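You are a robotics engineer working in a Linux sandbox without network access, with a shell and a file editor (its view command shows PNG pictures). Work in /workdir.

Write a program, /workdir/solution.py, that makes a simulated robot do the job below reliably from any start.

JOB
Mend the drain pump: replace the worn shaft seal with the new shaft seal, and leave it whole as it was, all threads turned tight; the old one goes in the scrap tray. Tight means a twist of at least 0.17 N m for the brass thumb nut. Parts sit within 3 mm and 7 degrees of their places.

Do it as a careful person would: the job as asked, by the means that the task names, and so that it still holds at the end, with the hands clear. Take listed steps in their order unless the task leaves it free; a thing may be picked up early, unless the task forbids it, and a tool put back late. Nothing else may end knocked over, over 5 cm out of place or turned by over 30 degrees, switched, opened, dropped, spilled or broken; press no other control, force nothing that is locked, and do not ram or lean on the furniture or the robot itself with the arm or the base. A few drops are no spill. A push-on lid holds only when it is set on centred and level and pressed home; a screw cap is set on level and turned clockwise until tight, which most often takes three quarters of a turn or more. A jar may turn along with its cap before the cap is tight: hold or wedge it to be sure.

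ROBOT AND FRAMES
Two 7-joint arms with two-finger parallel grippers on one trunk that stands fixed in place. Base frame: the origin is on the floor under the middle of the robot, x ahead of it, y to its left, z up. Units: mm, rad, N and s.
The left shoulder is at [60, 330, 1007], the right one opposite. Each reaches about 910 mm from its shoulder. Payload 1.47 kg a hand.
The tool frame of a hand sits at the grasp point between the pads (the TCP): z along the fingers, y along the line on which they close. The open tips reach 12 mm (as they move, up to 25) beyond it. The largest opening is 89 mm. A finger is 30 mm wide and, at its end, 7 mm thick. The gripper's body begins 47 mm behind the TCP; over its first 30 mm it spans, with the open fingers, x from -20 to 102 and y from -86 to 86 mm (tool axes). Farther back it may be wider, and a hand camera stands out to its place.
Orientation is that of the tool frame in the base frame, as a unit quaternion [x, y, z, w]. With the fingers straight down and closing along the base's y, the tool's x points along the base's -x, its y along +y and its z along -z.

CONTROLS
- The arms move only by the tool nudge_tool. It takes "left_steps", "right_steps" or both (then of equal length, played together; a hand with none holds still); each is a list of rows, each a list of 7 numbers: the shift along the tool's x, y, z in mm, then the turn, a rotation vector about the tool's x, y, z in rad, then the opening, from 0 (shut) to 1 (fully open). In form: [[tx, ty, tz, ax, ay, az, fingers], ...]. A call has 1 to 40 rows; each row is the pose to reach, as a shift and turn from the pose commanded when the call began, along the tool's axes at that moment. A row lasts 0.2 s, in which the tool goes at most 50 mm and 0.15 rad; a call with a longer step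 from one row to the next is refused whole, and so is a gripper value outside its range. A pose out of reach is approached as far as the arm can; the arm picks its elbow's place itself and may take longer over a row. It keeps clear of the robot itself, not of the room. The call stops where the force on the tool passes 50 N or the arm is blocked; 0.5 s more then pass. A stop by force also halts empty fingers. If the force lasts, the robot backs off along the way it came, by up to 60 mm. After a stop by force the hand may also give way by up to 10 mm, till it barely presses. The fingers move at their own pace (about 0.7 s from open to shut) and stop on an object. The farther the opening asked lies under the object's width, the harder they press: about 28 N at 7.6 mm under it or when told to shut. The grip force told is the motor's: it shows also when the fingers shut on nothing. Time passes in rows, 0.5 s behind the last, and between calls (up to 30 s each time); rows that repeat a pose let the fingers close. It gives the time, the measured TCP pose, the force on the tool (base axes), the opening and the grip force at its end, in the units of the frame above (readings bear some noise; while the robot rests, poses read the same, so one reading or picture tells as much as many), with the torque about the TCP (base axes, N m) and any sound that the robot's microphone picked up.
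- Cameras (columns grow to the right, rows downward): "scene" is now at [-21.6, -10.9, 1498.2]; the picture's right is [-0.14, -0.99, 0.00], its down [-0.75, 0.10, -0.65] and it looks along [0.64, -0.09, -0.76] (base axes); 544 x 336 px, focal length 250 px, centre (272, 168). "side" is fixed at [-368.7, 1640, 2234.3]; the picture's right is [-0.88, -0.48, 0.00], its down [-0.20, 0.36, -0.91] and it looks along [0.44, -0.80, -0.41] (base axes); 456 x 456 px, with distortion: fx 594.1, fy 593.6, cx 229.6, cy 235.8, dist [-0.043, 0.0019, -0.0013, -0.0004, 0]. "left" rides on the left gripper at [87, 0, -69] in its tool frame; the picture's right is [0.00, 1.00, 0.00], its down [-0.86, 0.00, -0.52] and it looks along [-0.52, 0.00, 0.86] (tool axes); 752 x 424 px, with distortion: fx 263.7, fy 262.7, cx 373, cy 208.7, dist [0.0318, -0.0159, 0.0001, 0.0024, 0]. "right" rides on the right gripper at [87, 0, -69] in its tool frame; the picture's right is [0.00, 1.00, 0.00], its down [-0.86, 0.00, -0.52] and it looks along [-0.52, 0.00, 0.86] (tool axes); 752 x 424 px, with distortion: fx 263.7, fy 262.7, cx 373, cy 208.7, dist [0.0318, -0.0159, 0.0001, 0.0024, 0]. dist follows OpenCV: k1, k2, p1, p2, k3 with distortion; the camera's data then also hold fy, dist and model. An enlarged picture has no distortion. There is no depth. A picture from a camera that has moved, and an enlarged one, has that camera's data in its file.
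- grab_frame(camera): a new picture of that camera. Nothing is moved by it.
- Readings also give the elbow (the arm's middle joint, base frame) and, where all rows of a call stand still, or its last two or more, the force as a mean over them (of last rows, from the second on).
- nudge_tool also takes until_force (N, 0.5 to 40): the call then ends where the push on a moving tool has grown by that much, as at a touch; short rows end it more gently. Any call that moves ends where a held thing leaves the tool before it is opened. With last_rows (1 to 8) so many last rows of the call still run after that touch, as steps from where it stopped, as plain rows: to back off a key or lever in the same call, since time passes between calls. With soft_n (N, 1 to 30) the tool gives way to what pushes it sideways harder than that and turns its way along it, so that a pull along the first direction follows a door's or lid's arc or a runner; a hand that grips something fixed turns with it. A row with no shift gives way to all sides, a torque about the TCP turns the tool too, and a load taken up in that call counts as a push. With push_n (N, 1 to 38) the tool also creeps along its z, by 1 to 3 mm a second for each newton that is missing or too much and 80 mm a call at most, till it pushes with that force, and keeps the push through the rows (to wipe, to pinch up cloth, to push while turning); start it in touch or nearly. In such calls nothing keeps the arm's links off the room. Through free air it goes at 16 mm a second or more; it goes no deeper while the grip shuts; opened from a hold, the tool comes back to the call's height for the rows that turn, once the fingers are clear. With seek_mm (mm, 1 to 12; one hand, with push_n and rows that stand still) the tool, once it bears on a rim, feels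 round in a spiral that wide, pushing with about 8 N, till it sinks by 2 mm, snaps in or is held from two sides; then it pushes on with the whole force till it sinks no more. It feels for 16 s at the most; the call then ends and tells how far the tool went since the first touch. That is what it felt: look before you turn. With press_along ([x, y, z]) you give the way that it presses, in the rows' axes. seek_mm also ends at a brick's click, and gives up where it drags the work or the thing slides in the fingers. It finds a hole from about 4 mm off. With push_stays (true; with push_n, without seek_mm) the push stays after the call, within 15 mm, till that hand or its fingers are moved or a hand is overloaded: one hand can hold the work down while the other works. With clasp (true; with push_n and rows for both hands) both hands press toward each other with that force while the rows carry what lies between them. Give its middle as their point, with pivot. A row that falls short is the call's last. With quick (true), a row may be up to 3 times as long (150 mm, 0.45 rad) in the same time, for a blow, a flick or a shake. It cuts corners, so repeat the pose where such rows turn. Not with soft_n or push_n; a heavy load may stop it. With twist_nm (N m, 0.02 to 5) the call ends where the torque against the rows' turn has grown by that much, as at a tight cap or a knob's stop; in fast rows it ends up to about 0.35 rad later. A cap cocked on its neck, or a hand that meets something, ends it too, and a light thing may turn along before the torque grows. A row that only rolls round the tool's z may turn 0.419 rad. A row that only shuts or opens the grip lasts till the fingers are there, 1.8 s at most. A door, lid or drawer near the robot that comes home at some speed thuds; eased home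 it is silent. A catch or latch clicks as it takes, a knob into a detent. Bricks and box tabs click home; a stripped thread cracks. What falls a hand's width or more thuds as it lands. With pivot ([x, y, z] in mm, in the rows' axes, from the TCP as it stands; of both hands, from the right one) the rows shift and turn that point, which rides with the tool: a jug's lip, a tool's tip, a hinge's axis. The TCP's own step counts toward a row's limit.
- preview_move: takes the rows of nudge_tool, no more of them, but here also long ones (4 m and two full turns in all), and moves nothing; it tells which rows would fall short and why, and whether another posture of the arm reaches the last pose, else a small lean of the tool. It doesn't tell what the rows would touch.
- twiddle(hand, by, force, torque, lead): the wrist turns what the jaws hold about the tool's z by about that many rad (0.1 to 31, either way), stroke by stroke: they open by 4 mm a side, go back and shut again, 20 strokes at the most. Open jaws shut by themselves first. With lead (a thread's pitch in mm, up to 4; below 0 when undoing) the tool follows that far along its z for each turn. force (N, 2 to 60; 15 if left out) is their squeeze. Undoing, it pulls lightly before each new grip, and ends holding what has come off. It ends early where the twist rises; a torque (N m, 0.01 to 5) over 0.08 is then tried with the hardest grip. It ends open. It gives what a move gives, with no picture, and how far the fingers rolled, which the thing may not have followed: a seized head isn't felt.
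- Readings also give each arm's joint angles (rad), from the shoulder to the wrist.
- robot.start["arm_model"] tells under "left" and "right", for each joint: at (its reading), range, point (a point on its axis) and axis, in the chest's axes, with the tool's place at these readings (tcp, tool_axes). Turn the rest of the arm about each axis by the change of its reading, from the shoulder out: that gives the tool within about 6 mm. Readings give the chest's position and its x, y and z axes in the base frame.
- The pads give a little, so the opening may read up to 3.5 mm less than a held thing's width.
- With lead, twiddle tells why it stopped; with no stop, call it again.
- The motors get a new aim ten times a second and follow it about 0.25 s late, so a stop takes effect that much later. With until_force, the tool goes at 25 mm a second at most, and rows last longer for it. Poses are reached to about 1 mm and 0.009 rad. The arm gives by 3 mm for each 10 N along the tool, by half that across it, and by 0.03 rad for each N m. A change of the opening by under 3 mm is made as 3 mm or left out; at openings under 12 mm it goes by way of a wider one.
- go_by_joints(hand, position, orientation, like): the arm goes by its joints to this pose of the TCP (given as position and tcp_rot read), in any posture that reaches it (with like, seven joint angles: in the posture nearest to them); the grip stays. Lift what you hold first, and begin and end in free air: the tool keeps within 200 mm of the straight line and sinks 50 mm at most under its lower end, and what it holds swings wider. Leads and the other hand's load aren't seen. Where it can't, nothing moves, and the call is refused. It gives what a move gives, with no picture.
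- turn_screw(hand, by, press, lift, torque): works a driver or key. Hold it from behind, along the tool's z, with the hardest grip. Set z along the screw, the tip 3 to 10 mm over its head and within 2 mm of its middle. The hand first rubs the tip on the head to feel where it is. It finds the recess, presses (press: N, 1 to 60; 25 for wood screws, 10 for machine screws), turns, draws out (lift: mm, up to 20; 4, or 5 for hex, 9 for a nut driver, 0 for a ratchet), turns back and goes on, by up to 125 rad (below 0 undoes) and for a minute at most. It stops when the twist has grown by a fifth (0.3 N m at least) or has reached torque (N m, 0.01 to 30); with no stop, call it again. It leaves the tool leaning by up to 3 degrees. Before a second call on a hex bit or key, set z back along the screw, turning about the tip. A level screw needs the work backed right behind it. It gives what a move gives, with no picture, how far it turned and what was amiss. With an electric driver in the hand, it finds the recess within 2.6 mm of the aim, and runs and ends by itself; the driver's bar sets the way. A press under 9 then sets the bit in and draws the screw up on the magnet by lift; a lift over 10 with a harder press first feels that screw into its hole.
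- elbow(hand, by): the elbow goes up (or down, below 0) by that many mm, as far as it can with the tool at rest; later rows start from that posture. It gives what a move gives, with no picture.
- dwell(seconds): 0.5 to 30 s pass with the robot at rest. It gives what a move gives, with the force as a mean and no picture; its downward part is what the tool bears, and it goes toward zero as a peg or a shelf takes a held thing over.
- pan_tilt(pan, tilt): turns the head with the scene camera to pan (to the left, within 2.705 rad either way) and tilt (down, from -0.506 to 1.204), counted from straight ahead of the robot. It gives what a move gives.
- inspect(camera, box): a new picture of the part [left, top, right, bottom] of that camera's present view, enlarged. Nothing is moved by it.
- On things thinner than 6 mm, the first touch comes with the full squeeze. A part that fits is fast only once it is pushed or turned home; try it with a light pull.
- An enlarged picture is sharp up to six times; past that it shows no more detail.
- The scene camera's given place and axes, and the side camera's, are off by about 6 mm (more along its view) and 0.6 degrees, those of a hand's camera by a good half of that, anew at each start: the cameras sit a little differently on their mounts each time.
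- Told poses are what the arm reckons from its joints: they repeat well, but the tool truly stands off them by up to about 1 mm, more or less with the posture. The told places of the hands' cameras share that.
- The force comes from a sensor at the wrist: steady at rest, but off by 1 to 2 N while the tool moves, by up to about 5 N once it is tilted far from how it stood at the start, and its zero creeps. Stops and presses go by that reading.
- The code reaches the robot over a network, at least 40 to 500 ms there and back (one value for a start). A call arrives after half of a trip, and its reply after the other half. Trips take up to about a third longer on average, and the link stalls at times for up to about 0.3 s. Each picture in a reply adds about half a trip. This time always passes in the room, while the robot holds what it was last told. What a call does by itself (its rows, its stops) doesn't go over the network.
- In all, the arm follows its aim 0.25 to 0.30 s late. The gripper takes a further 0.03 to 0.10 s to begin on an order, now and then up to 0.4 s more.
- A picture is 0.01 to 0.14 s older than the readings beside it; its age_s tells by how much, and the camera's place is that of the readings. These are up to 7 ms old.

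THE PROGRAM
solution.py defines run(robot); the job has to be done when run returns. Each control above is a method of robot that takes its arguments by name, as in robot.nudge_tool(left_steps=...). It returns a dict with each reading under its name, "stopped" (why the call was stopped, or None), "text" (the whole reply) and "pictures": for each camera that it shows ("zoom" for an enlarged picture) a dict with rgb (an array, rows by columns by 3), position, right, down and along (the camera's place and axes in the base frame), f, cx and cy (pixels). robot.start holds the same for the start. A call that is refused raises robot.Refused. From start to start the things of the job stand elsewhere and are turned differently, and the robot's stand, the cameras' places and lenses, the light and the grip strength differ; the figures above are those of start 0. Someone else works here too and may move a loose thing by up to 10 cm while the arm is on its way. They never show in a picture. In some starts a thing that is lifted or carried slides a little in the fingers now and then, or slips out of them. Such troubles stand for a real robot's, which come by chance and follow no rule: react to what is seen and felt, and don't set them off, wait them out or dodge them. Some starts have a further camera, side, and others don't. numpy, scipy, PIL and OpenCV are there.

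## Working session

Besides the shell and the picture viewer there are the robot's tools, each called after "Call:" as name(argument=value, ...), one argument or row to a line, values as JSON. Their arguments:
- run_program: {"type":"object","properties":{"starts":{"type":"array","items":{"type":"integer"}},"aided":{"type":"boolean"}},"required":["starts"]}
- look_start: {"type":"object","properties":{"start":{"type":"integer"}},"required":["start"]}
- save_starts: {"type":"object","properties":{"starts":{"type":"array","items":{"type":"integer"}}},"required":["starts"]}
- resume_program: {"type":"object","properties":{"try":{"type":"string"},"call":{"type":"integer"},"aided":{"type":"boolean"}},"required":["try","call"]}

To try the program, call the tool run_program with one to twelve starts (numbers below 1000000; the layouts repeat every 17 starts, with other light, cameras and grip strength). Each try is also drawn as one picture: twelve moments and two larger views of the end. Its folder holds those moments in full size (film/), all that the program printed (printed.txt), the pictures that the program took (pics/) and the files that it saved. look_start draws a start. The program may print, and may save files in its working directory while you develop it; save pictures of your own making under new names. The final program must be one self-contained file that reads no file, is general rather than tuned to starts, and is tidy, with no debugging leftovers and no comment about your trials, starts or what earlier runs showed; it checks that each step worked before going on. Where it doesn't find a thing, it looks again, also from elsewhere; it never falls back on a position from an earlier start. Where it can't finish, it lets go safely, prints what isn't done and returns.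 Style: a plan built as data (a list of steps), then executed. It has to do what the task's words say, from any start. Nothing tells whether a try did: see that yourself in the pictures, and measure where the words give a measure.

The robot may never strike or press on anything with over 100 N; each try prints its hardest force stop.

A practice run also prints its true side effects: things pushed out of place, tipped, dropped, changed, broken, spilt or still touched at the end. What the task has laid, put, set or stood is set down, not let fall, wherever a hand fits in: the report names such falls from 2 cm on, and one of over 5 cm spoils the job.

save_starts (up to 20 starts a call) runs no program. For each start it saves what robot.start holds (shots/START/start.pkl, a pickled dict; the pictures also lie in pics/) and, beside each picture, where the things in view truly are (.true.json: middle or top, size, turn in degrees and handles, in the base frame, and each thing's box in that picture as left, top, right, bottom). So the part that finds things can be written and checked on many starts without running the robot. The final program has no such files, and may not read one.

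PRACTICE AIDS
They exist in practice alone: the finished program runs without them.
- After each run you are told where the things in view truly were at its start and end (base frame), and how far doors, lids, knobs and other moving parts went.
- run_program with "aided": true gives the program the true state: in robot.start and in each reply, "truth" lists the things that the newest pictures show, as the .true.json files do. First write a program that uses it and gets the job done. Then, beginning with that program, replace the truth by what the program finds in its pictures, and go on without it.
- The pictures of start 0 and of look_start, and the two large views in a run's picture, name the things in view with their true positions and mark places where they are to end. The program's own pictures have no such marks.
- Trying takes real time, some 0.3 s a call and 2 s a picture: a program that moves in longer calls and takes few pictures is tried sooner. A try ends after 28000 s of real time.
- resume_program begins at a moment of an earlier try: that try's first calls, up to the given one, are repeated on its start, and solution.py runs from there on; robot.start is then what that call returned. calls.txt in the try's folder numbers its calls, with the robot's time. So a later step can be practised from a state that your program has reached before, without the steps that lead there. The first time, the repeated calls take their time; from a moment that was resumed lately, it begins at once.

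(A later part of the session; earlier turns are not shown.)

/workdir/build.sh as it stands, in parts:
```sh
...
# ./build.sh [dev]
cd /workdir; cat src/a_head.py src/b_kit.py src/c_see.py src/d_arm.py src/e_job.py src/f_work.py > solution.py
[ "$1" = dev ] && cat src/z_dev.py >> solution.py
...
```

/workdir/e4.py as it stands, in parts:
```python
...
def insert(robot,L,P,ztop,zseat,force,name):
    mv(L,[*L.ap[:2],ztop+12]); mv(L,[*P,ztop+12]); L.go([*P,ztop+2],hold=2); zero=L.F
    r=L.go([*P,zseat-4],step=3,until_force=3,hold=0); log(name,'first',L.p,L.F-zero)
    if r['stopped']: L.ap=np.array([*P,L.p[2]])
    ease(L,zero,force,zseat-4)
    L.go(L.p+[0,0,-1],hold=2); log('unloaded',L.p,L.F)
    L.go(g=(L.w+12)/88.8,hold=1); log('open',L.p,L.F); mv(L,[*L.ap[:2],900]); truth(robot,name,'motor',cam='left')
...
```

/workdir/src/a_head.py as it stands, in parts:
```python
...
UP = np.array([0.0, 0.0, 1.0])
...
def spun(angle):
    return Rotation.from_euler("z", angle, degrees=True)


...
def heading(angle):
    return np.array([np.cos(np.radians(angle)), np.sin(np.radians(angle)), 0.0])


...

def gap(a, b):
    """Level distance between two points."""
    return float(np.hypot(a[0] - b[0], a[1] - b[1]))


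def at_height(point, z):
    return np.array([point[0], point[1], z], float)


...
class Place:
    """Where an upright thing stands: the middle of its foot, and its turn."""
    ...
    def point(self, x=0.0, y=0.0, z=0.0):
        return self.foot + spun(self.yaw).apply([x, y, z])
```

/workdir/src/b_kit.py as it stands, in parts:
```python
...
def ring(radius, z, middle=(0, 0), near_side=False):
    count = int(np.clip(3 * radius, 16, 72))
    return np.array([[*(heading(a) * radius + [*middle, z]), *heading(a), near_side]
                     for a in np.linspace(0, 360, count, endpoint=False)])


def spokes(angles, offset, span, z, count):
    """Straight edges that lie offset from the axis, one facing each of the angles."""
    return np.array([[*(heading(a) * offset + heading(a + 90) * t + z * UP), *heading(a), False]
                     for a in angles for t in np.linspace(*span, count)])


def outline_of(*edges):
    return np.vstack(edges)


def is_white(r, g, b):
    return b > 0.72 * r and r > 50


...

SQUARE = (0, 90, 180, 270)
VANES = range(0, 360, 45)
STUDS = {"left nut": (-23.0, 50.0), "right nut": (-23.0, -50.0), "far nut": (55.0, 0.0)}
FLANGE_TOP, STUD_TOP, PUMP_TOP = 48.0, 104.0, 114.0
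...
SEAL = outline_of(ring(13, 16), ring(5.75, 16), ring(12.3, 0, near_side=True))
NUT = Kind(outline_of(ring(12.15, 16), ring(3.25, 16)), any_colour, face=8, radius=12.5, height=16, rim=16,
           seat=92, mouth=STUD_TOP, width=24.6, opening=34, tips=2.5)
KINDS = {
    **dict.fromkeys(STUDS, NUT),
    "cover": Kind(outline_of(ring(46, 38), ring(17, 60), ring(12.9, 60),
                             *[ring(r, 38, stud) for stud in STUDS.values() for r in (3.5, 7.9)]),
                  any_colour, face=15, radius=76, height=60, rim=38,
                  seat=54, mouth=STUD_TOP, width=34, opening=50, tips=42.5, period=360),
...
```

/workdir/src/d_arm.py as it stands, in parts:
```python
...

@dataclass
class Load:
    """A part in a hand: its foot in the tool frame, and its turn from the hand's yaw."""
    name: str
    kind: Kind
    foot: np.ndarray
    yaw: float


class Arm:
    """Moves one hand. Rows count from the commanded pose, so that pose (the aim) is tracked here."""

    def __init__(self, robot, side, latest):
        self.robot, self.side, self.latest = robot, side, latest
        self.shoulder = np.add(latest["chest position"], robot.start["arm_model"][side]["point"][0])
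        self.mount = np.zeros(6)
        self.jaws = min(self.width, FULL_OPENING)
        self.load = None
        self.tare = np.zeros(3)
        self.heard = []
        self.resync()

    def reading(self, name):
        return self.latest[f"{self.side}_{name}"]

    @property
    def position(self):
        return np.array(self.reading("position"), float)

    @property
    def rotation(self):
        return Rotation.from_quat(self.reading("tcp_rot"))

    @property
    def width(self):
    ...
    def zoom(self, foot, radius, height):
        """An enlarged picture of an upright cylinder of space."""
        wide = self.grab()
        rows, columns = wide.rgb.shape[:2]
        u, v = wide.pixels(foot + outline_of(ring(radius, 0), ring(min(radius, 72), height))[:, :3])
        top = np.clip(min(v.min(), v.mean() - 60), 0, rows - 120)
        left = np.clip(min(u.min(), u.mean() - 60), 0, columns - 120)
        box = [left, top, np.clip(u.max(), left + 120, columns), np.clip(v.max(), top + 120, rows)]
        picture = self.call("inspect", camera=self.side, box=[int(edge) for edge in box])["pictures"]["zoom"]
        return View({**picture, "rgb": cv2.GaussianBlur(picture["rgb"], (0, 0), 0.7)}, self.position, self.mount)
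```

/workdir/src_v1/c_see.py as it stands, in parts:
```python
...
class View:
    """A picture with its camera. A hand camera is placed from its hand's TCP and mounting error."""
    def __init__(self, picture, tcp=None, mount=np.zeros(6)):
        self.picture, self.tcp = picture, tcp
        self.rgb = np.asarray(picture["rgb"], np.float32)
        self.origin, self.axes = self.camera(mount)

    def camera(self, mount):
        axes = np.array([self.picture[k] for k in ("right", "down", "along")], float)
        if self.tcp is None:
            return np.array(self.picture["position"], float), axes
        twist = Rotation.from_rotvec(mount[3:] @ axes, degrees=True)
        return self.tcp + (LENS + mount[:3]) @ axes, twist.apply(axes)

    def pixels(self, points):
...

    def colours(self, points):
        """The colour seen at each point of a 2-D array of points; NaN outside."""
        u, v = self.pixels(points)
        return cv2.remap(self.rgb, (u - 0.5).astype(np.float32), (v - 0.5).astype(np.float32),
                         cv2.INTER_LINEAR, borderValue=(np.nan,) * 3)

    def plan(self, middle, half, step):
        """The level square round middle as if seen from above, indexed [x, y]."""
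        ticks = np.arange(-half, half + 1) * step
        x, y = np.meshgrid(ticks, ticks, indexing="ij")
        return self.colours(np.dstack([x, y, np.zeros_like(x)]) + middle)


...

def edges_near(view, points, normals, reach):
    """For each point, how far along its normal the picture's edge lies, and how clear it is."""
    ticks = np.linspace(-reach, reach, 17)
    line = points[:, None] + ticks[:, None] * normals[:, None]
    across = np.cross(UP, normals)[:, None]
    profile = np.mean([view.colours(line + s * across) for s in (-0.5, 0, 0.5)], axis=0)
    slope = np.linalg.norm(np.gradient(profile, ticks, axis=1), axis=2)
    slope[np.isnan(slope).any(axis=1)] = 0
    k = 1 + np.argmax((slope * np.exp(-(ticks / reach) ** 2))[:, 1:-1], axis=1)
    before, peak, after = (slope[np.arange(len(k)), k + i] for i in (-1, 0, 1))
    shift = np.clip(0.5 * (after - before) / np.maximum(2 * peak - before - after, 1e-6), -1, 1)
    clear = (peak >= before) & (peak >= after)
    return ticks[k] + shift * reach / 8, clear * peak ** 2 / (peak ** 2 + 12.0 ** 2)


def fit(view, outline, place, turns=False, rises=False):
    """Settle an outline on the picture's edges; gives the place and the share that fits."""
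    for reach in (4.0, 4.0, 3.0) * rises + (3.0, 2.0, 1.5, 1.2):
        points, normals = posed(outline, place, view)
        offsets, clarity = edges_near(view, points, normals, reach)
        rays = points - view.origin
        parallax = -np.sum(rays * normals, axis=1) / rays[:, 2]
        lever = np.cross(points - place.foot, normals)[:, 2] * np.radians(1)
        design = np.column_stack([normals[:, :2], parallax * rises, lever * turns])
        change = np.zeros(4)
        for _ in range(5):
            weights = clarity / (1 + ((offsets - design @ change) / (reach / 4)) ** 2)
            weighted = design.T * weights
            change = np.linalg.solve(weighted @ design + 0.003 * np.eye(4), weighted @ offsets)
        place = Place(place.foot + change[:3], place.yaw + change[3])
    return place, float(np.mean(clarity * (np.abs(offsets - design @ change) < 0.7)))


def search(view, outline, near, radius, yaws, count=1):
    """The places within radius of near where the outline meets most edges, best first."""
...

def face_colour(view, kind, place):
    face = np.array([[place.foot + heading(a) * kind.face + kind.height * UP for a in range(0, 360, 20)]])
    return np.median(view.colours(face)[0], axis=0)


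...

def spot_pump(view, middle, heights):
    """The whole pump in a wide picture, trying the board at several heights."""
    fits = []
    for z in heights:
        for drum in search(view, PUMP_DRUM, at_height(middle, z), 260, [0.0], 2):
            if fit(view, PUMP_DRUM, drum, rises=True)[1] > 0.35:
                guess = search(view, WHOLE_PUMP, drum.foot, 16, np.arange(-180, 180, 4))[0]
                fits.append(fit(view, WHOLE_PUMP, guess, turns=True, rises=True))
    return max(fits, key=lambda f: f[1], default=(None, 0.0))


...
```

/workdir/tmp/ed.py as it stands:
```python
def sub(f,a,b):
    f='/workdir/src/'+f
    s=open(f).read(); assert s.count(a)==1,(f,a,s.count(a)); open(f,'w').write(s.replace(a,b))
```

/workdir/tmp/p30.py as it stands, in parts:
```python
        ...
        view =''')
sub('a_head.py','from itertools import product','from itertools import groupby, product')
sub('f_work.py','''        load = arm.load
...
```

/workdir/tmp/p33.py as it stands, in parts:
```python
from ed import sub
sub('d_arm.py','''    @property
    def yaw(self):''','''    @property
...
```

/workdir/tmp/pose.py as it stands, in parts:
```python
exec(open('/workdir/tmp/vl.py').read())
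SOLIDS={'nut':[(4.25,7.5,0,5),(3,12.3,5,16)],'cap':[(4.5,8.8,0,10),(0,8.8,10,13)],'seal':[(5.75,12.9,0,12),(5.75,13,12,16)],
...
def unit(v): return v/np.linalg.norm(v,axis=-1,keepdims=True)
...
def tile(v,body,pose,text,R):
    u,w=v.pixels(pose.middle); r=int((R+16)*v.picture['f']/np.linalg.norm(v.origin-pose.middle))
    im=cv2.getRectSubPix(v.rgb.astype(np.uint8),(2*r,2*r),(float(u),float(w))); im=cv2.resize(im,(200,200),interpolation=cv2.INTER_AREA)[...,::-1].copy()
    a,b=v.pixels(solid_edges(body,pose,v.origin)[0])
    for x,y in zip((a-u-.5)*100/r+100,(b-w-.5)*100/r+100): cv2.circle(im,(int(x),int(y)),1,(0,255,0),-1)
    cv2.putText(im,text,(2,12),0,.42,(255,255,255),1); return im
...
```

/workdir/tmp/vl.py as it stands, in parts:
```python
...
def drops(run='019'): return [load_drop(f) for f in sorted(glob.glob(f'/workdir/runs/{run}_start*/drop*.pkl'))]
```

View /workdir/tmp/m.png

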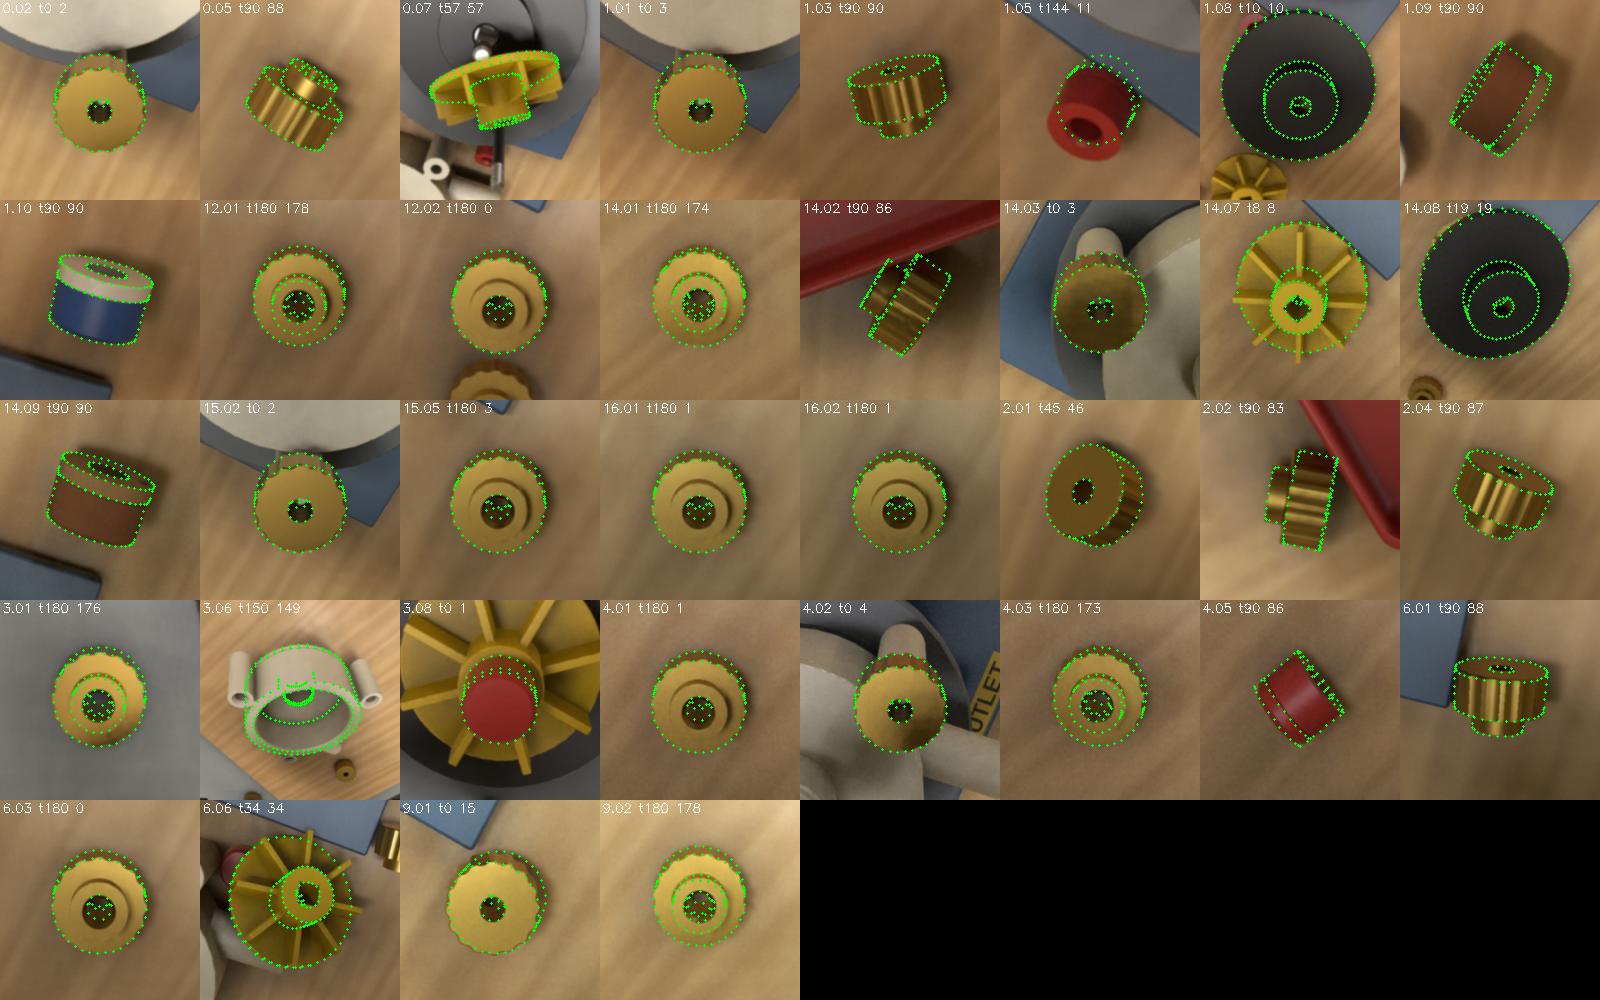

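```bash
cd /workdir && cat > tmp/col.py <<'EOF'
import sys; sys.path.insert(0,'/workdir/tmp')
from pose import *
W=[];Q={}
for d in drops():
    v=d['views'][0]; wood=np.nanmedian(v.plan(d['pump'].point(-45,0),16,10.).reshape(-1,3),axis=0); W.append([wood[0],wood[1]/wood[0],wood[2]/wood[0]])
    def put(px,c):
        px=px[~np.isnan(px).any(1)]+1; q=px/wood; Q.setdefault(c,[]).append(np.c_[q[:,0],q[:,1]/q[:,0],q[:,2]/q[:,0]])
    put(v.plan(d['pump'].point(-170,-20),12,3.).reshape(-1,3),'wood'); put(v.plan(d['pump'].point(105,0),5,2.).reshape(-1,3),'wood')
    put(v.colours(np.array([[d['pump'].point(x,y,8) for x in (-72,-68,68,72) for y in(-72,-68,68,72)]]))[0],'base')
    put(v.colours(np.array([[d['pump'].point(*(heading(a)*57)[:2],48) for a in (40,60,80,280,300,320)]]))[0],'flange')
    put(v.plan(d['pump'].point(160,200,-10),5,2.).reshape(-1,3),'bench')
    t=d['truth']
    if t and t['centre'][2]>700:
        u,w=v.pixels(np.array(t['centre'],float)); r=int(.6*KINDS[d['name']].radius*(.6 if d['name']=='cover' else 1)*264/np.linalg.norm(v.origin-t['centre']))
        if r<u<752-r and r<w<424-r: put(v.rgb[int(w)-r:int(w)+r+1,int(u)-r:int(u)+r+1].reshape(-1,3),'nut' if 'nut' in d['name'] else d['name'])
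    if d['id'] in('1.09','14.09'): cv2.imwrite(f'/workdir/tmp/w{d["id"]}.png',v.rgb[...,::-1])
W=np.array(W); print(W.min(0),W.max(0))
for k,q in Q.items():
    q=np.vstack(q); print('%-10s'%k,*[f'{n} {np.percentile(q[:,i],[2,10,50,90,98])}' for i,n in enumerate(('r','g/r','b/r'))])
cv2.imwrite('/workdir/tmp/m.png',np.hstack([cv2.imread(f'/workdir/tmp/w{i}.png') for i in('1.09','14.09')]))
EOF
python3 tmp/col.py
```

```text
[162.96   0.77   0.52] [253.53   0.89   0.64]
wood       r [0.65 0.83 1.02 1.14 1.24] g/r [0.97 0.99 1.   1.16 1.2 ] b/r [0.89 0.93 0.99 1.44 1.57]
base       r [0.4  0.45 0.51 0.59 0.63] g/r [1.2  1.39 1.45 1.55 1.57] b/r [1.58 2.17 2.39 2.69 2.74]
flange     r [0.64 0.67 0.76 1.24 1.26] g/r [1.17 1.18 1.22 1.24 1.25] b/r [1.45 1.46 1.66 1.74 1.76]
bench      r [0.44 0.6  0.8  0.95 1.03] g/r [1.15 1.16 1.23 1.24 1.25] b/r [1.39 1.48 1.64 1.69 1.71]
nut        r [0.27 0.45 0.92 1.28 1.32] g/r [0.75 0.89 1.01 1.22 1.27] b/r [0.04 0.41 0.75 1.5  1.68]
cover      r [0.12 0.41 1.03 1.31 1.39] g/r [0.91 1.08 1.16 1.23 1.23] b/r [0.42 1.09 1.37 1.5  1.6 ]
impeller   r [0.47 0.65 0.91 1.23 1.29] g/r [0.7  0.93 1.01 1.06 1.09] b/r [0.07 0.21 0.55 0.88 0.98]
cap        r [0.45 0.65 0.99 1.12 1.13] g/r [0.34 0.4  0.53 0.7  0.76] b/r [0.37 0.47 0.66 0.93 0.98]
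back plate r [0.16 0.24 0.34 0.41 0.44] g/r [1.02 1.14 1.18 1.21 1.23] b/r [0.96 1.47 1.56 1.6  1.63]
worn seal  r [0.18 0.32 0.76 0.82 0.93] g/r [0.65 0.71 0.79 0.9  0.97] b/r [0.39 0.51 0.7  0.81 0.87]
new seal   r [0.28 0.34 0.55 1.3  1.33] g/r [0.98 1.01 1.17 1.77 1.8 ] b/r [0.99 1.05 1.46 3.88 4.02][ WARN:0@0.613] global loadsave.cpp:1063 imwrite_ Unsupported depth image for selected encoder is fallbacked to CV_8U.
```

View /workdir/tmp/m.png

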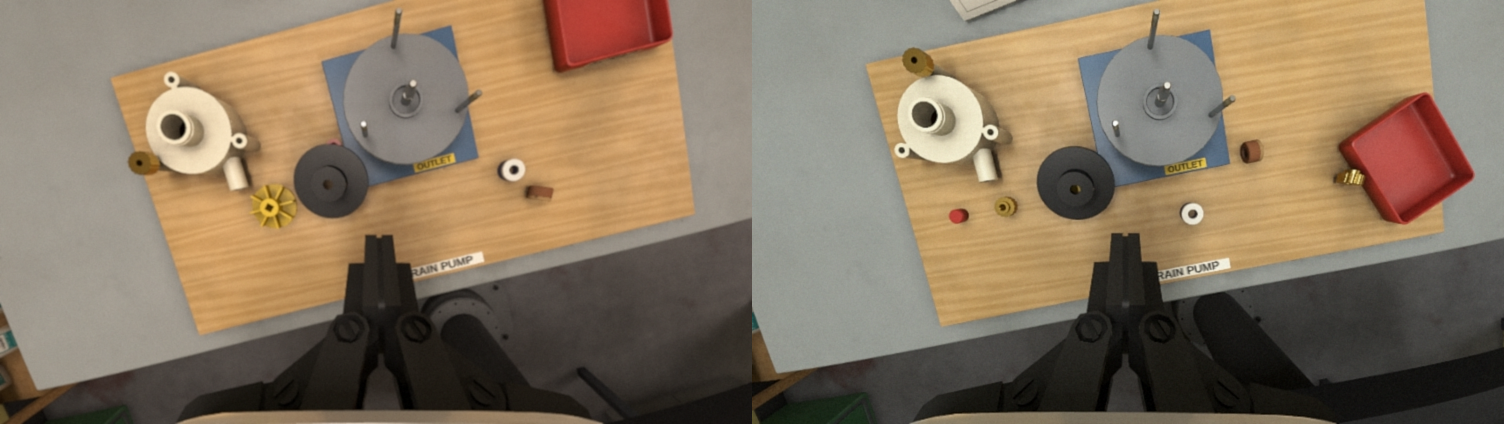

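```bash
cd /workdir && cat > tmp/p34.py <<'EOF'
from ed import sub
import re
sub('a_head.py','''def gap(a, b):''','''def unit(vectors):
    return vectors / np.maximum(np.linalg.norm(vectors, axis=-1, keepdims=True), 1e-9)


def gap(a, b):''')
sub('a_head.py','''        return self.foot + spun(self.yaw).apply([x, y, z])
''','''        return self.foot + spun(self.yaw).apply([x, y, z])


@dataclass
class Pose:
    """How a round thing lies: its middle, and the direction from its foot to its top."""
    middle: np.ndarray
    axis: np.ndarray

    @property
    def lean(self):
        return float(np.degrees(np.arccos(np.clip(self.axis[2], -1, 1))))
''')
s=open('/workdir/src/b_kit.py').read()
a=s.index('def is_white'); b=s.index('@dataclass\nclass Kind')
s=s[:a]+'''# Colour tests; each channel is given as a share of the same channel of the board's wood.

def is_brassy(r, g, b):
    return (b < 0.82 * r) & (g > 0.8 * r)


def is_red(r, g, b):
    return g < 0.72 * r


def is_brown(r, g, b):
    return (g > 0.6 * r) & (g < 0.91 * r) & (b < r)


def is_pale(r, g, b):
    return (b > 1.2 * r) & (b < 1.65 * r) & (g > 1.1)


def is_white_or_blue(r, g, b):
    return (b > 1.2 * r) & ((b > 1.35) | (b > 2.9 * r))


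def is_dark(r, g, b):
    return (r < 0.5) & (b > 1.2 * r) & (b < 2 * r)


'''+s[b:]
a=s.index('@dataclass\nclass Kind'); b=s.index('SQUARE = ')
s=s[:a]+'''@dataclass
class Kind:
    outline: np.ndarray   # its edges when upright
    tubes: list           # its shape, as a stack of (bore radius, radius, from, to)
    colour: object
    radius: float
    rim: float            # its height outside the part that is gripped
    seat: float           # height of its foot above the board when in the pump
    mouth: float          # the same where it is caught if offered off-centre
    width: float          # between the jaws
    opening: float        # to come down round it
    tips: float           # height of the finger tips above its foot when gripped upright
    waist: float          # height on its axis at which it is gripped when it lies anyhow
    period: float = 0.0   # turn after which it fits again; 0 if it is round
    straddle: float = 0.0  # a push fit is pressed home by the finger tips at this opening

    @property
    def height(self):
        return self.tubes[-1][3]

    @property
    def girth(self):
        return max(tube[1] for tube in self.tubes)

    def along(self, pose, height):
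        return pose.middle + (height - self.height / 2) * pose.axis

    def underside(self, pose):
        """The height of its lowest point."""
        sine = np.linalg.norm(pose.axis[:2])
        return min(self.along(pose, z)[2] - radius * sine for _, radius, *ends in self.tubes for z in ends)


'''+s[b:]
a=s.index('NUT = Kind'); b=s.index('MOTOR = ')
s=s[:a]+'''NUT = Kind(outline_of(ring(12.15, 16), ring(3.25, 16)), [(4.25, 7.5, 0, 5), (3, 12.3, 5, 16)], is_brassy,
           radius=12.5, rim=16, seat=92, mouth=STUD_TOP, width=24.6, opening=34, tips=2.5, waist=10.5)
KINDS = {
    **dict.fromkeys(STUDS, NUT),
    "cover": Kind(outline_of(ring(46, 38), ring(17, 60), ring(12.9, 60),
                             *[ring(r, 38, stud) for stud in STUDS.values() for r in (3.5, 7.9)]),
                  [(40, 46, 0, 35), (12.9, 46, 35, 38), (12.9, 17, 38, 60)], is_pale,
                  radius=76, rim=38, seat=54, mouth=STUD_TOP, width=34, opening=50, tips=42.5, waist=47,
                  period=360),
    "cap": Kind(outline_of(ring(8.85, 13), ring(8.3, 0, near_side=True)),
                [(4.5, 8.8, 0, 10), (0, 8.8, 10, 13)], is_red,
                radius=9, rim=13, seat=88, mouth=98, width=18, opening=32, tips=1.8, waist=6.5, straddle=6),
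    "impeller": Kind(outline_of(ring(28, 2.5), ring(11, 20), spokes(SQUARE, 4.2, (-3, 3), 20, 4),
                                spokes(VANES, 1.2, (15, 26), 14, 4), spokes(VANES, 1.2, (-15, -26), 14, 4)),
                     [(4.3, 28, 0, 3), (4.3, 11, 3, 20)], is_brassy,
                     radius=28, rim=20, seat=68, mouth=97.8, width=55.8, opening=70, tips=2, waist=3,
                     period=90, straddle=12),
    "back plate": Kind(outline_of(ring(46, 6), ring(21, 20), ring(5.8, 20), ring(46, 0, near_side=True)),
                       [(14, 46, 0, 6), (5.8, 21, 6, 20)], is_dark,
                       radius=46, rim=6, seat=48, mouth=79, width=42, opening=57, tips=9, waist=13),
    **{name: Kind(SEAL, [(5.75, 12.9, 0, 12), (5.75, 13, 12, 16)], colour,
                  radius=13, rim=16, seat=48, mouth=98, width=25.7, opening=42, tips=7, waist=8, straddle=16)
       for name, colour in (("worn seal", is_brown), ("new seal", is_white_or_blue))},
}

'''+s[b:]
open('/workdir/src/b_kit.py','w').write(s)

sub('c_see.py','''        self.origin, self.axes = self.camera(mount)
''','''        self.origin, self.axes = self.camera(mount)
        r, g, b = np.moveaxis(self.rgb, 2, 0)
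        tan = self.rgb[(r > 1.35 * b) & (g > 0.7 * r) & (r > 90)]
        self.wood = np.median(tan, axis=0) if len(tan) else np.array([210.0, 170.0, 120.0])
''')
sub('c_see.py','''    def colours(self, points):''','''    def ray(self, u, v):
        f = self.picture["f"]
        matrix = np.array([[f, 0, self.picture["cx"]], [0, self.picture.get("fy", f), self.picture["cy"]], [0, 0, 1]])
        x, y = cv2.undistortPoints(np.array([[[u, v]]], float), matrix,
                                   np.array(self.picture.get("dist", np.zeros(5)), float))[0, 0]
        return unit(np.array([x, y, 1]) @ self.axes)

    def colours(self, points):''')
sub('c_see.py','''def edges_near(view, points, normals, reach):''','''def edges_near(view, points, normals, reach, tangents=None):''')
sub('c_see.py','''    across = np.cross(UP, normals)[:, None]
''','''    across = (np.cross(UP, normals) if tangents is None else tangents)[:, None]
''')
sub('c_see.py','''def fit(view, outline, place, turns=False, rises=False):''','''def best_change(design, offsets, clarity, reach, damping):
    """The change of place that explains most edge offsets, and which of them it explains."""
    change = np.zeros(design.shape[1])
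    for _ in range(5):
        weighted = design.T * clarity / (1 + ((offsets - design @ change) / (reach / 4)) ** 2)
        change = np.linalg.solve(weighted @ design + damping * np.eye(len(change)), weighted @ offsets)
    return change, clarity * (np.abs(offsets - design @ change) < 0.7)


def fit(view, outline, place, turns=False, rises=False):''')
sub('c_see.py','''        change = np.zeros(4)
        for _ in range(5):
            weights = clarity / (1 + ((offsets - design @ change) / (reach / 4)) ** 2)
            weighted = design.T * weights
            change = np.linalg.solve(weighted @ design + 0.003 * np.eye(4), weighted @ offsets)
        place = Place(place.foot + change[:3], place.yaw + change[3])
    return place, float(np.mean(clarity * (np.abs(offsets - design @ change) < 0.7)))
''','''        change, matches = best_change(design, offsets, clarity, reach, 0.003)
        place = Place(place.foot + change[:3], place.yaw + change[3])
    return place, float(matches.mean())
''')
s=open('/workdir/src/c_see.py').read()
a=s.index('def face_colour'); b=s.index('def spot_pump')
s=s[:a]+'''def spot_upright(view, kind, near):
    """An upright part close to a place in a picture, and the share of it that fits."""
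    yaws = near.yaw + np.arange(-kind.period / 2, kind.period / 2, 1.5) if kind.period else [0.0]
    return fit(view, kind.outline, search(view, kind.outline, near.foot, 14, yaws)[0], kind.period > 0)


def patches(view, kind, near):
    """Rays to the patches of a picture that have a kind's colour and about its size."""
    size = kind.girth * view.picture["f"] / max((near - view.origin) @ view.axes[2], 100)
    smooth = cv2.GaussianBlur(view.rgb, (0, 0), min(size / 12, 2))
    around = cv2.medianBlur(view.rgb.astype(np.uint8), min(2 * int(3 * size) + 1, 255))
    stands_out = (np.abs(smooth - around).max(axis=2) > 18) | (kind.girth > 20)
    mask = kind.colour(*np.moveaxis(smooth / view.wood, 2, 0)) & stands_out
    disc = cv2.getStructuringElement(cv2.MORPH_ELLIPSE, (2 * int(size / 8) + 1,) * 2)
    mask = cv2.morphologyEx(cv2.morphologyEx(mask.astype(np.uint8), cv2.MORPH_CLOSE, disc), cv2.MORPH_OPEN, disc)
    rays = []
    for contour in cv2.findContours(mask, cv2.RETR_EXTERNAL, cv2.CHAIN_APPROX_SIMPLE)[0]:
        moments = cv2.moments(cv2.convexHull(contour))
        if moments["m00"] > 0.3 * size ** 2 and 0.45 < cv2.minEnclosingCircle(contour)[1] / size < 2.2:
            rays.append(view.ray(moments["m10"] / moments["m00"] + 0.5, moments["m01"] / moments["m00"] + 0.5))
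    return rays


def sightings(views, kind, near):
    """The points at which two pictures both show such a patch, the nearest first."""
    first, second = views
    points = []
    for p, q in product(patches(first, kind, near), patches(second, kind, near)):
        s, t = np.linalg.lstsq(np.column_stack([p, -q]), second.origin - first.origin, rcond=None)[0]
        a, b = first.origin + s * p, second.origin + t * q
        if np.linalg.norm(a - b) < 4 + 0.4 * kind.girth:
            points.append((a + b) / 2)
    return sorted(points, key=lambda point: np.linalg.norm(point - near))


def visible_edges(kind, pose, eye):
    """Points on the edges of a part that can be seen from eye, and the edges' directions."""
    foot, tubes = kind.along(pose, 0), np.array(kind.tubes, float)
    side = unit(np.cross(pose.axis, eye - foot))
    front = np.cross(side, pose.axis)
    points, tangents = [], []
    for bore, radius, low, high in tubes:
        for r, z in product((bore, radius), (low, high)):
            angles = np.linspace(0, 2 * np.pi, int(min(3 * r, 48)), endpoint=False)[:, None]
            points.append(z * pose.axis + r * (np.cos(angles) * front + np.sin(angles) * side))
            tangents.append(np.cos(angles) * side - np.sin(angles) * front)
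        cosine = radius / max((eye - foot) @ front, radius)
        levels = np.arange(low + 1, high, max(2, (high - low) / 8))[:, None]
        for sine in np.sqrt(1 - cosine ** 2) * np.array([-1, 1]):
            points.append(levels * pose.axis + radius * (cosine * front + sine * side))
            tangents.append(np.tile(pose.axis, (len(levels), 1)))
    points, tangents = np.vstack(points), np.vstack(tangents)
    sight = points[:, None] + np.geomspace(0.6, 2.2 * kind.girth, 14)[:, None] * unit(eye - foot - points)[:, None]
    z = (sight @ pose.axis)[..., None]
    r = np.linalg.norm(sight - z * pose.axis, axis=2, keepdims=True)
    inside = (r > tubes[:, 0] + 0.1) & (r < tubes[:, 1] - 0.1) & (z >= tubes[:, 2]) & (z <= tubes[:, 3])
    seen = ~inside.any(axis=(1, 2))
    return foot + points[seen], tangents[seen]


def fit_pose(views, kind, pose, reaches):
    """Settle a part, lying any way, on the edges of several pictures; gives its pose and the matches."""
    for reach in reaches:
        terms = []
        for view in views:
            points, tangents = visible_edges(kind, pose, view.origin)
            normals = unit(np.cross(tangents, view.origin - points))
            design = np.hstack([normals, np.cross(points - pose.middle, normals) / kind.girth])
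            terms.append((design, *edges_near(view, points, normals, reach, tangents)))
        change, matches = best_change(*map(np.concatenate, zip(*terms)), reach, 0.05)
        pose = Pose(pose.middle + change[:3], Rotation.from_rotvec(change[3:] / kind.girth).apply(pose.axis))
    return pose, matches


def spot_pose(views, kind, middle):
    """The pose near a point that explains most edges, and the share of it that fits."""
    def best(poses, reaches, count):
        fits = [fit_pose(views, kind, pose, reaches) for pose in poses]
        return sorted(fits, key=lambda f: -np.sum(f[1] - 0.3))[:count]

    wide = (kind.girth / 13) ** 0.7 * np.array([5, 4, 3])
    axes = [np.sqrt(1 - z * z) * heading(137.5 * i) + z * UP for i, z in enumerate(np.linspace(-1, 1, 80))]
    poses = [pose for pose, _ in best([Pose(middle, axis) for axis in axes], wide, 12)]
    poses += [Pose(pose.middle + shift * pose.axis, -pose.axis) for pose in poses[:5] for shift in (-5, 0, 5)]
    pose, matches = best(poses, (wide[2], wide[2], 2, 2, 1.5, 1.2), 1)[0]
    return pose, float(matches.mean())


'''+s[b:]
open('/workdir/src/c_see.py','w').write(s)
sub('d_arm.py','''        return View({**picture, "rgb": cv2.GaussianBlur(picture["rgb"], (0, 0), 0.7)}, self.position, self.mount)
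''','''        view = View({**picture, "rgb": cv2.GaussianBlur(picture["rgb"], (0, 0), 0.7)}, self.position, self.mount)
        view.wood = wide.wood
        return view
''')
EOF
cd tmp && python3 p34.py && cd .. && cat > tmp/sk.py <<'EOF'
exec(open('/workdir/tmp/vl.py').read())
T=[]
for d in drops(*sys.argv[1:2]):
    t=d['truth']
    if not t or t['centre'][2]<700 or d['id']=='13.03': continue
    kind=KINDS[d['name']]; c=np.array(t['centre'],float); V=d['views']; near=at_height(c,750); o=f"{d['id']:6}{d['name']:11}t{t['tilt']:<4}"
    for v in V[:2]:
        R=patches(v,kind,near); e=[np.linalg.norm(np.cross(c-v.origin,r)) for r in R]; o+=f" | n{len(R)} e{min(e,default=99):.0f}"+' MISS'*int(min(e,default=99)>.7*kind.girth)
    if len(V)==4:
        for v in V[2:]: v.wood=V[1].wood
        S=sightings(V[2:],kind,c); g=S[0] if S and np.linalg.norm(S[0]-c)<20+kind.girth else None
        o+=f" | zoom {None if g is None else (g-c).round()}"
        p,s=spot_pose(V[2:],kind,c+[3,-3,4] if g is None else g); o+=f" lean {p.lean:.0f} {(p.middle-c).round(1)} {s:.2f}"+' BAD'*int(abs(p.lean-t['tilt'])>8)
    if len(V)==4 or 'MISS' in o: print(o)
EOF
python3 tmp/sk.py
```

```text
0.01  left nut   t0    | n7 e72 MISS
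0.02  left nut   t0    | n8 e63 MISS | n7 e63 MISS | zoom [-0.  0.  4.] lean 2 [-0.  -0.3  0.1] 0.87
0.05  far nut    t90   | n6 e2 | n16 e10 MISS | zoom [-1.  1.  0.] lean 90 [-0.3  0.4  0.1] 0.75
0.07  impeller   t57   | n4 e7 | n4 e6 | zoom [ 2. -4. -7.] lean 57 [-0.2 -0.4 -0.2] 0.57
1.01  left nut   t0    | n10 e63 MISS | n10 e62 MISS | zoom [ 1. -0. -3.] lean 2 [0.3 1.4 0.3] 0.75
1.03  far nut    t90   | n8 e6 | n8 e4 | zoom [ 0.  1. -3.] lean 91 [0.4 1.3 1.3] 0.75
1.05  cap        t144  | n2 e3 | n3 e3 | zoom [ 0.  2. -1.] lean 145 [0.5 1.8 0.6] 0.71
1.08  back plate t10   | n1 e2 | n1 e19 | zoom [  2.  -0. -27.] lean 10 [-0.   1.5 -0.1] 0.65
1.09  worn seal  t90   | n9 e3 | n10 e3 | zoom [ -2.   1. -12.] lean 89 [ 0.5  1.5 -1.3] 0.74
1.10  new seal   t90   | n4 e1 | n7 e1 | zoom [ 2.  3. 11.] lean 90 [-0.1  2.2 -0.6] 0.86
12.01 left nut   t180  | n10 e1 | n8 e136 MISS | zoom [-1.  0. -8.] lean 177 [0.1 0.9 0.8] 0.71
12.02 right nut  t180  | n10 e6 | n9 e115 MISS | zoom [-1.  1. -4.] lean 176 [-0.4  1.   1.2] 0.68
13.01 left nut   t0    | n8 e13 MISS
13.02 left nut   t0    | n7 e15 MISS
14.01 left nut   t180  | n9 e1 | n4 e189 MISS | zoom [-0. -0. -4.] lean 179 [ 0.6 -0.4  0.5] 0.80
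14.02 right nut  t90   | n8 e2 | n5 e4 | zoom [ -5.   1. -13.] lean 89 [ 0.5 -0.5  0.3] 0.80
14.03 far nut    t0    | n8 e3 | n6 e52 MISS | zoom [ 1. -1.  3.] lean 3 [ 0.4 -1.  -0.5] 0.88
14.06 impeller   t0    | n6 e83 MISS
14.07 impeller   t8    | n6 e2 | n5 e1 | zoom [ -0.  -2. -12.] lean 9 [ 0.1 -0.9  0.8] 0.75
14.08 back plate t19   | n1 e4 | n1 e2 | zoom [  5.  -2. -25.] lean 19 [ 0.4 -1.   0.5] 0.67
14.09 worn seal  t90   | n5 e1 | n7 e1 | zoom [-1.  0. -5.] lean 90 [ 0.2 -0.9 -0. ] 0.84
15.01 left nut   t0    | n8 e101 MISS
15.02 left nut   t0    | n8 e63 MISS | n8 e62 MISS | zoom [ 1. -2. -3.] lean 2 [ 0.3 -0.6  0.6] 0.85
15.05 far nut    t180  | n6 e4 | n7 e112 MISS | zoom [ -2.  -0. -10.] lean 179 [-0.3  0.3 -0.9] 0.79
16.01 left nut   t180  | n9 e3 | n9 e129 MISS | zoom [-2.  1. -8.] lean 179 [-0.8  1.1 -0.4] 0.80
16.02 right nut  t180  | n7 e2 | n8 e134 MISS | zoom [-2.  1. -5.] lean 179 [-0.5  0.8  0.6] 0.79
2.01  left nut   t45   | n10 e3 | n19 e1 | zoom [ 1. -1.  0.] lean 46 [0.  0.2 0. ] 0.92
2.02  right nut  t90   | n9 e2 | n8 e8 | zoom [-3. -1. -3.] lean 89 [-0.2 -0.7 -1.3] 0.85
2.04  far nut    t90   | n10 e1 | n11 e8 | zoom [ 0. -1.  0.] lean 89 [ 0.3 -0.1  0.3] 0.82
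3.01  left nut   t180  | n7 e0 | n7 e238 MISS | zoom [0. 0. 1.] lean 179 [ 0.7 -0.1  0.5] 0.79
3.06  cover      t150  | n4 e30 | n3 e37 MISS | zoom None lean 149 [4.2 0.4 2. ] 0.40
3.08  cap        t0    | n1 e1 | n1 e1 | zoom [-0. -1. -1.] lean 179 [-0.  -0.6 -2.4] 0.74 BAD
3.09  impeller   t0    | n2 e127 MISS
4.01  left nut   t180  | n8 e2 | n6 e127 MISS | zoom [-2.  1. -8.] lean 179 [-0.6  1.5 -0.4] 0.83
4.02  right nut  t0    | n9 e0 | n8 e7 | zoom [-1.  2.  2.] lean 176 [-0.1  1.8  3.7] 0.66 BAD
4.03  far nut    t180  | n12 e1 | n10 e128 MISS | zoom [-2.  2. -7.] lean 178 [-1.2  1.3 -0.8] 0.83
4.05  cap        t90   | n1 e2 | n4 e1 | zoom [1. 1. 1.] lean 86 [ 0.4  1.  -0.1] 0.79
6.01  left nut   t90   | n9 e7 | n9 e7 | zoom [-0. -0. -0.] lean 90 [0.2 0.6 0. ] 0.92
6.03  far nut    t180  | n9 e1 | n19 e119 MISS | zoom [-0.  0. -5.] lean 179 [0.3 0.3 1.5] 0.82
6.06  impeller   t34   | n3 e5 | n4 e6 | zoom [ 4.  4. -3.] lean 34 [-0.2  0.4 -0.5] 0.73
9.01  left nut   t0    | n11 e100 MISS | n9 e102 MISS | zoom [-3.  0. -4.] lean 15 [-3.3 -0.8 -3.6] 0.72 BAD
9.02  right nut  t180  | n8 e1 | n9 e104 MISS | zoom [ 0.  0. -2.] lean 179 [0.7 0.1 2.2] 0.85
```

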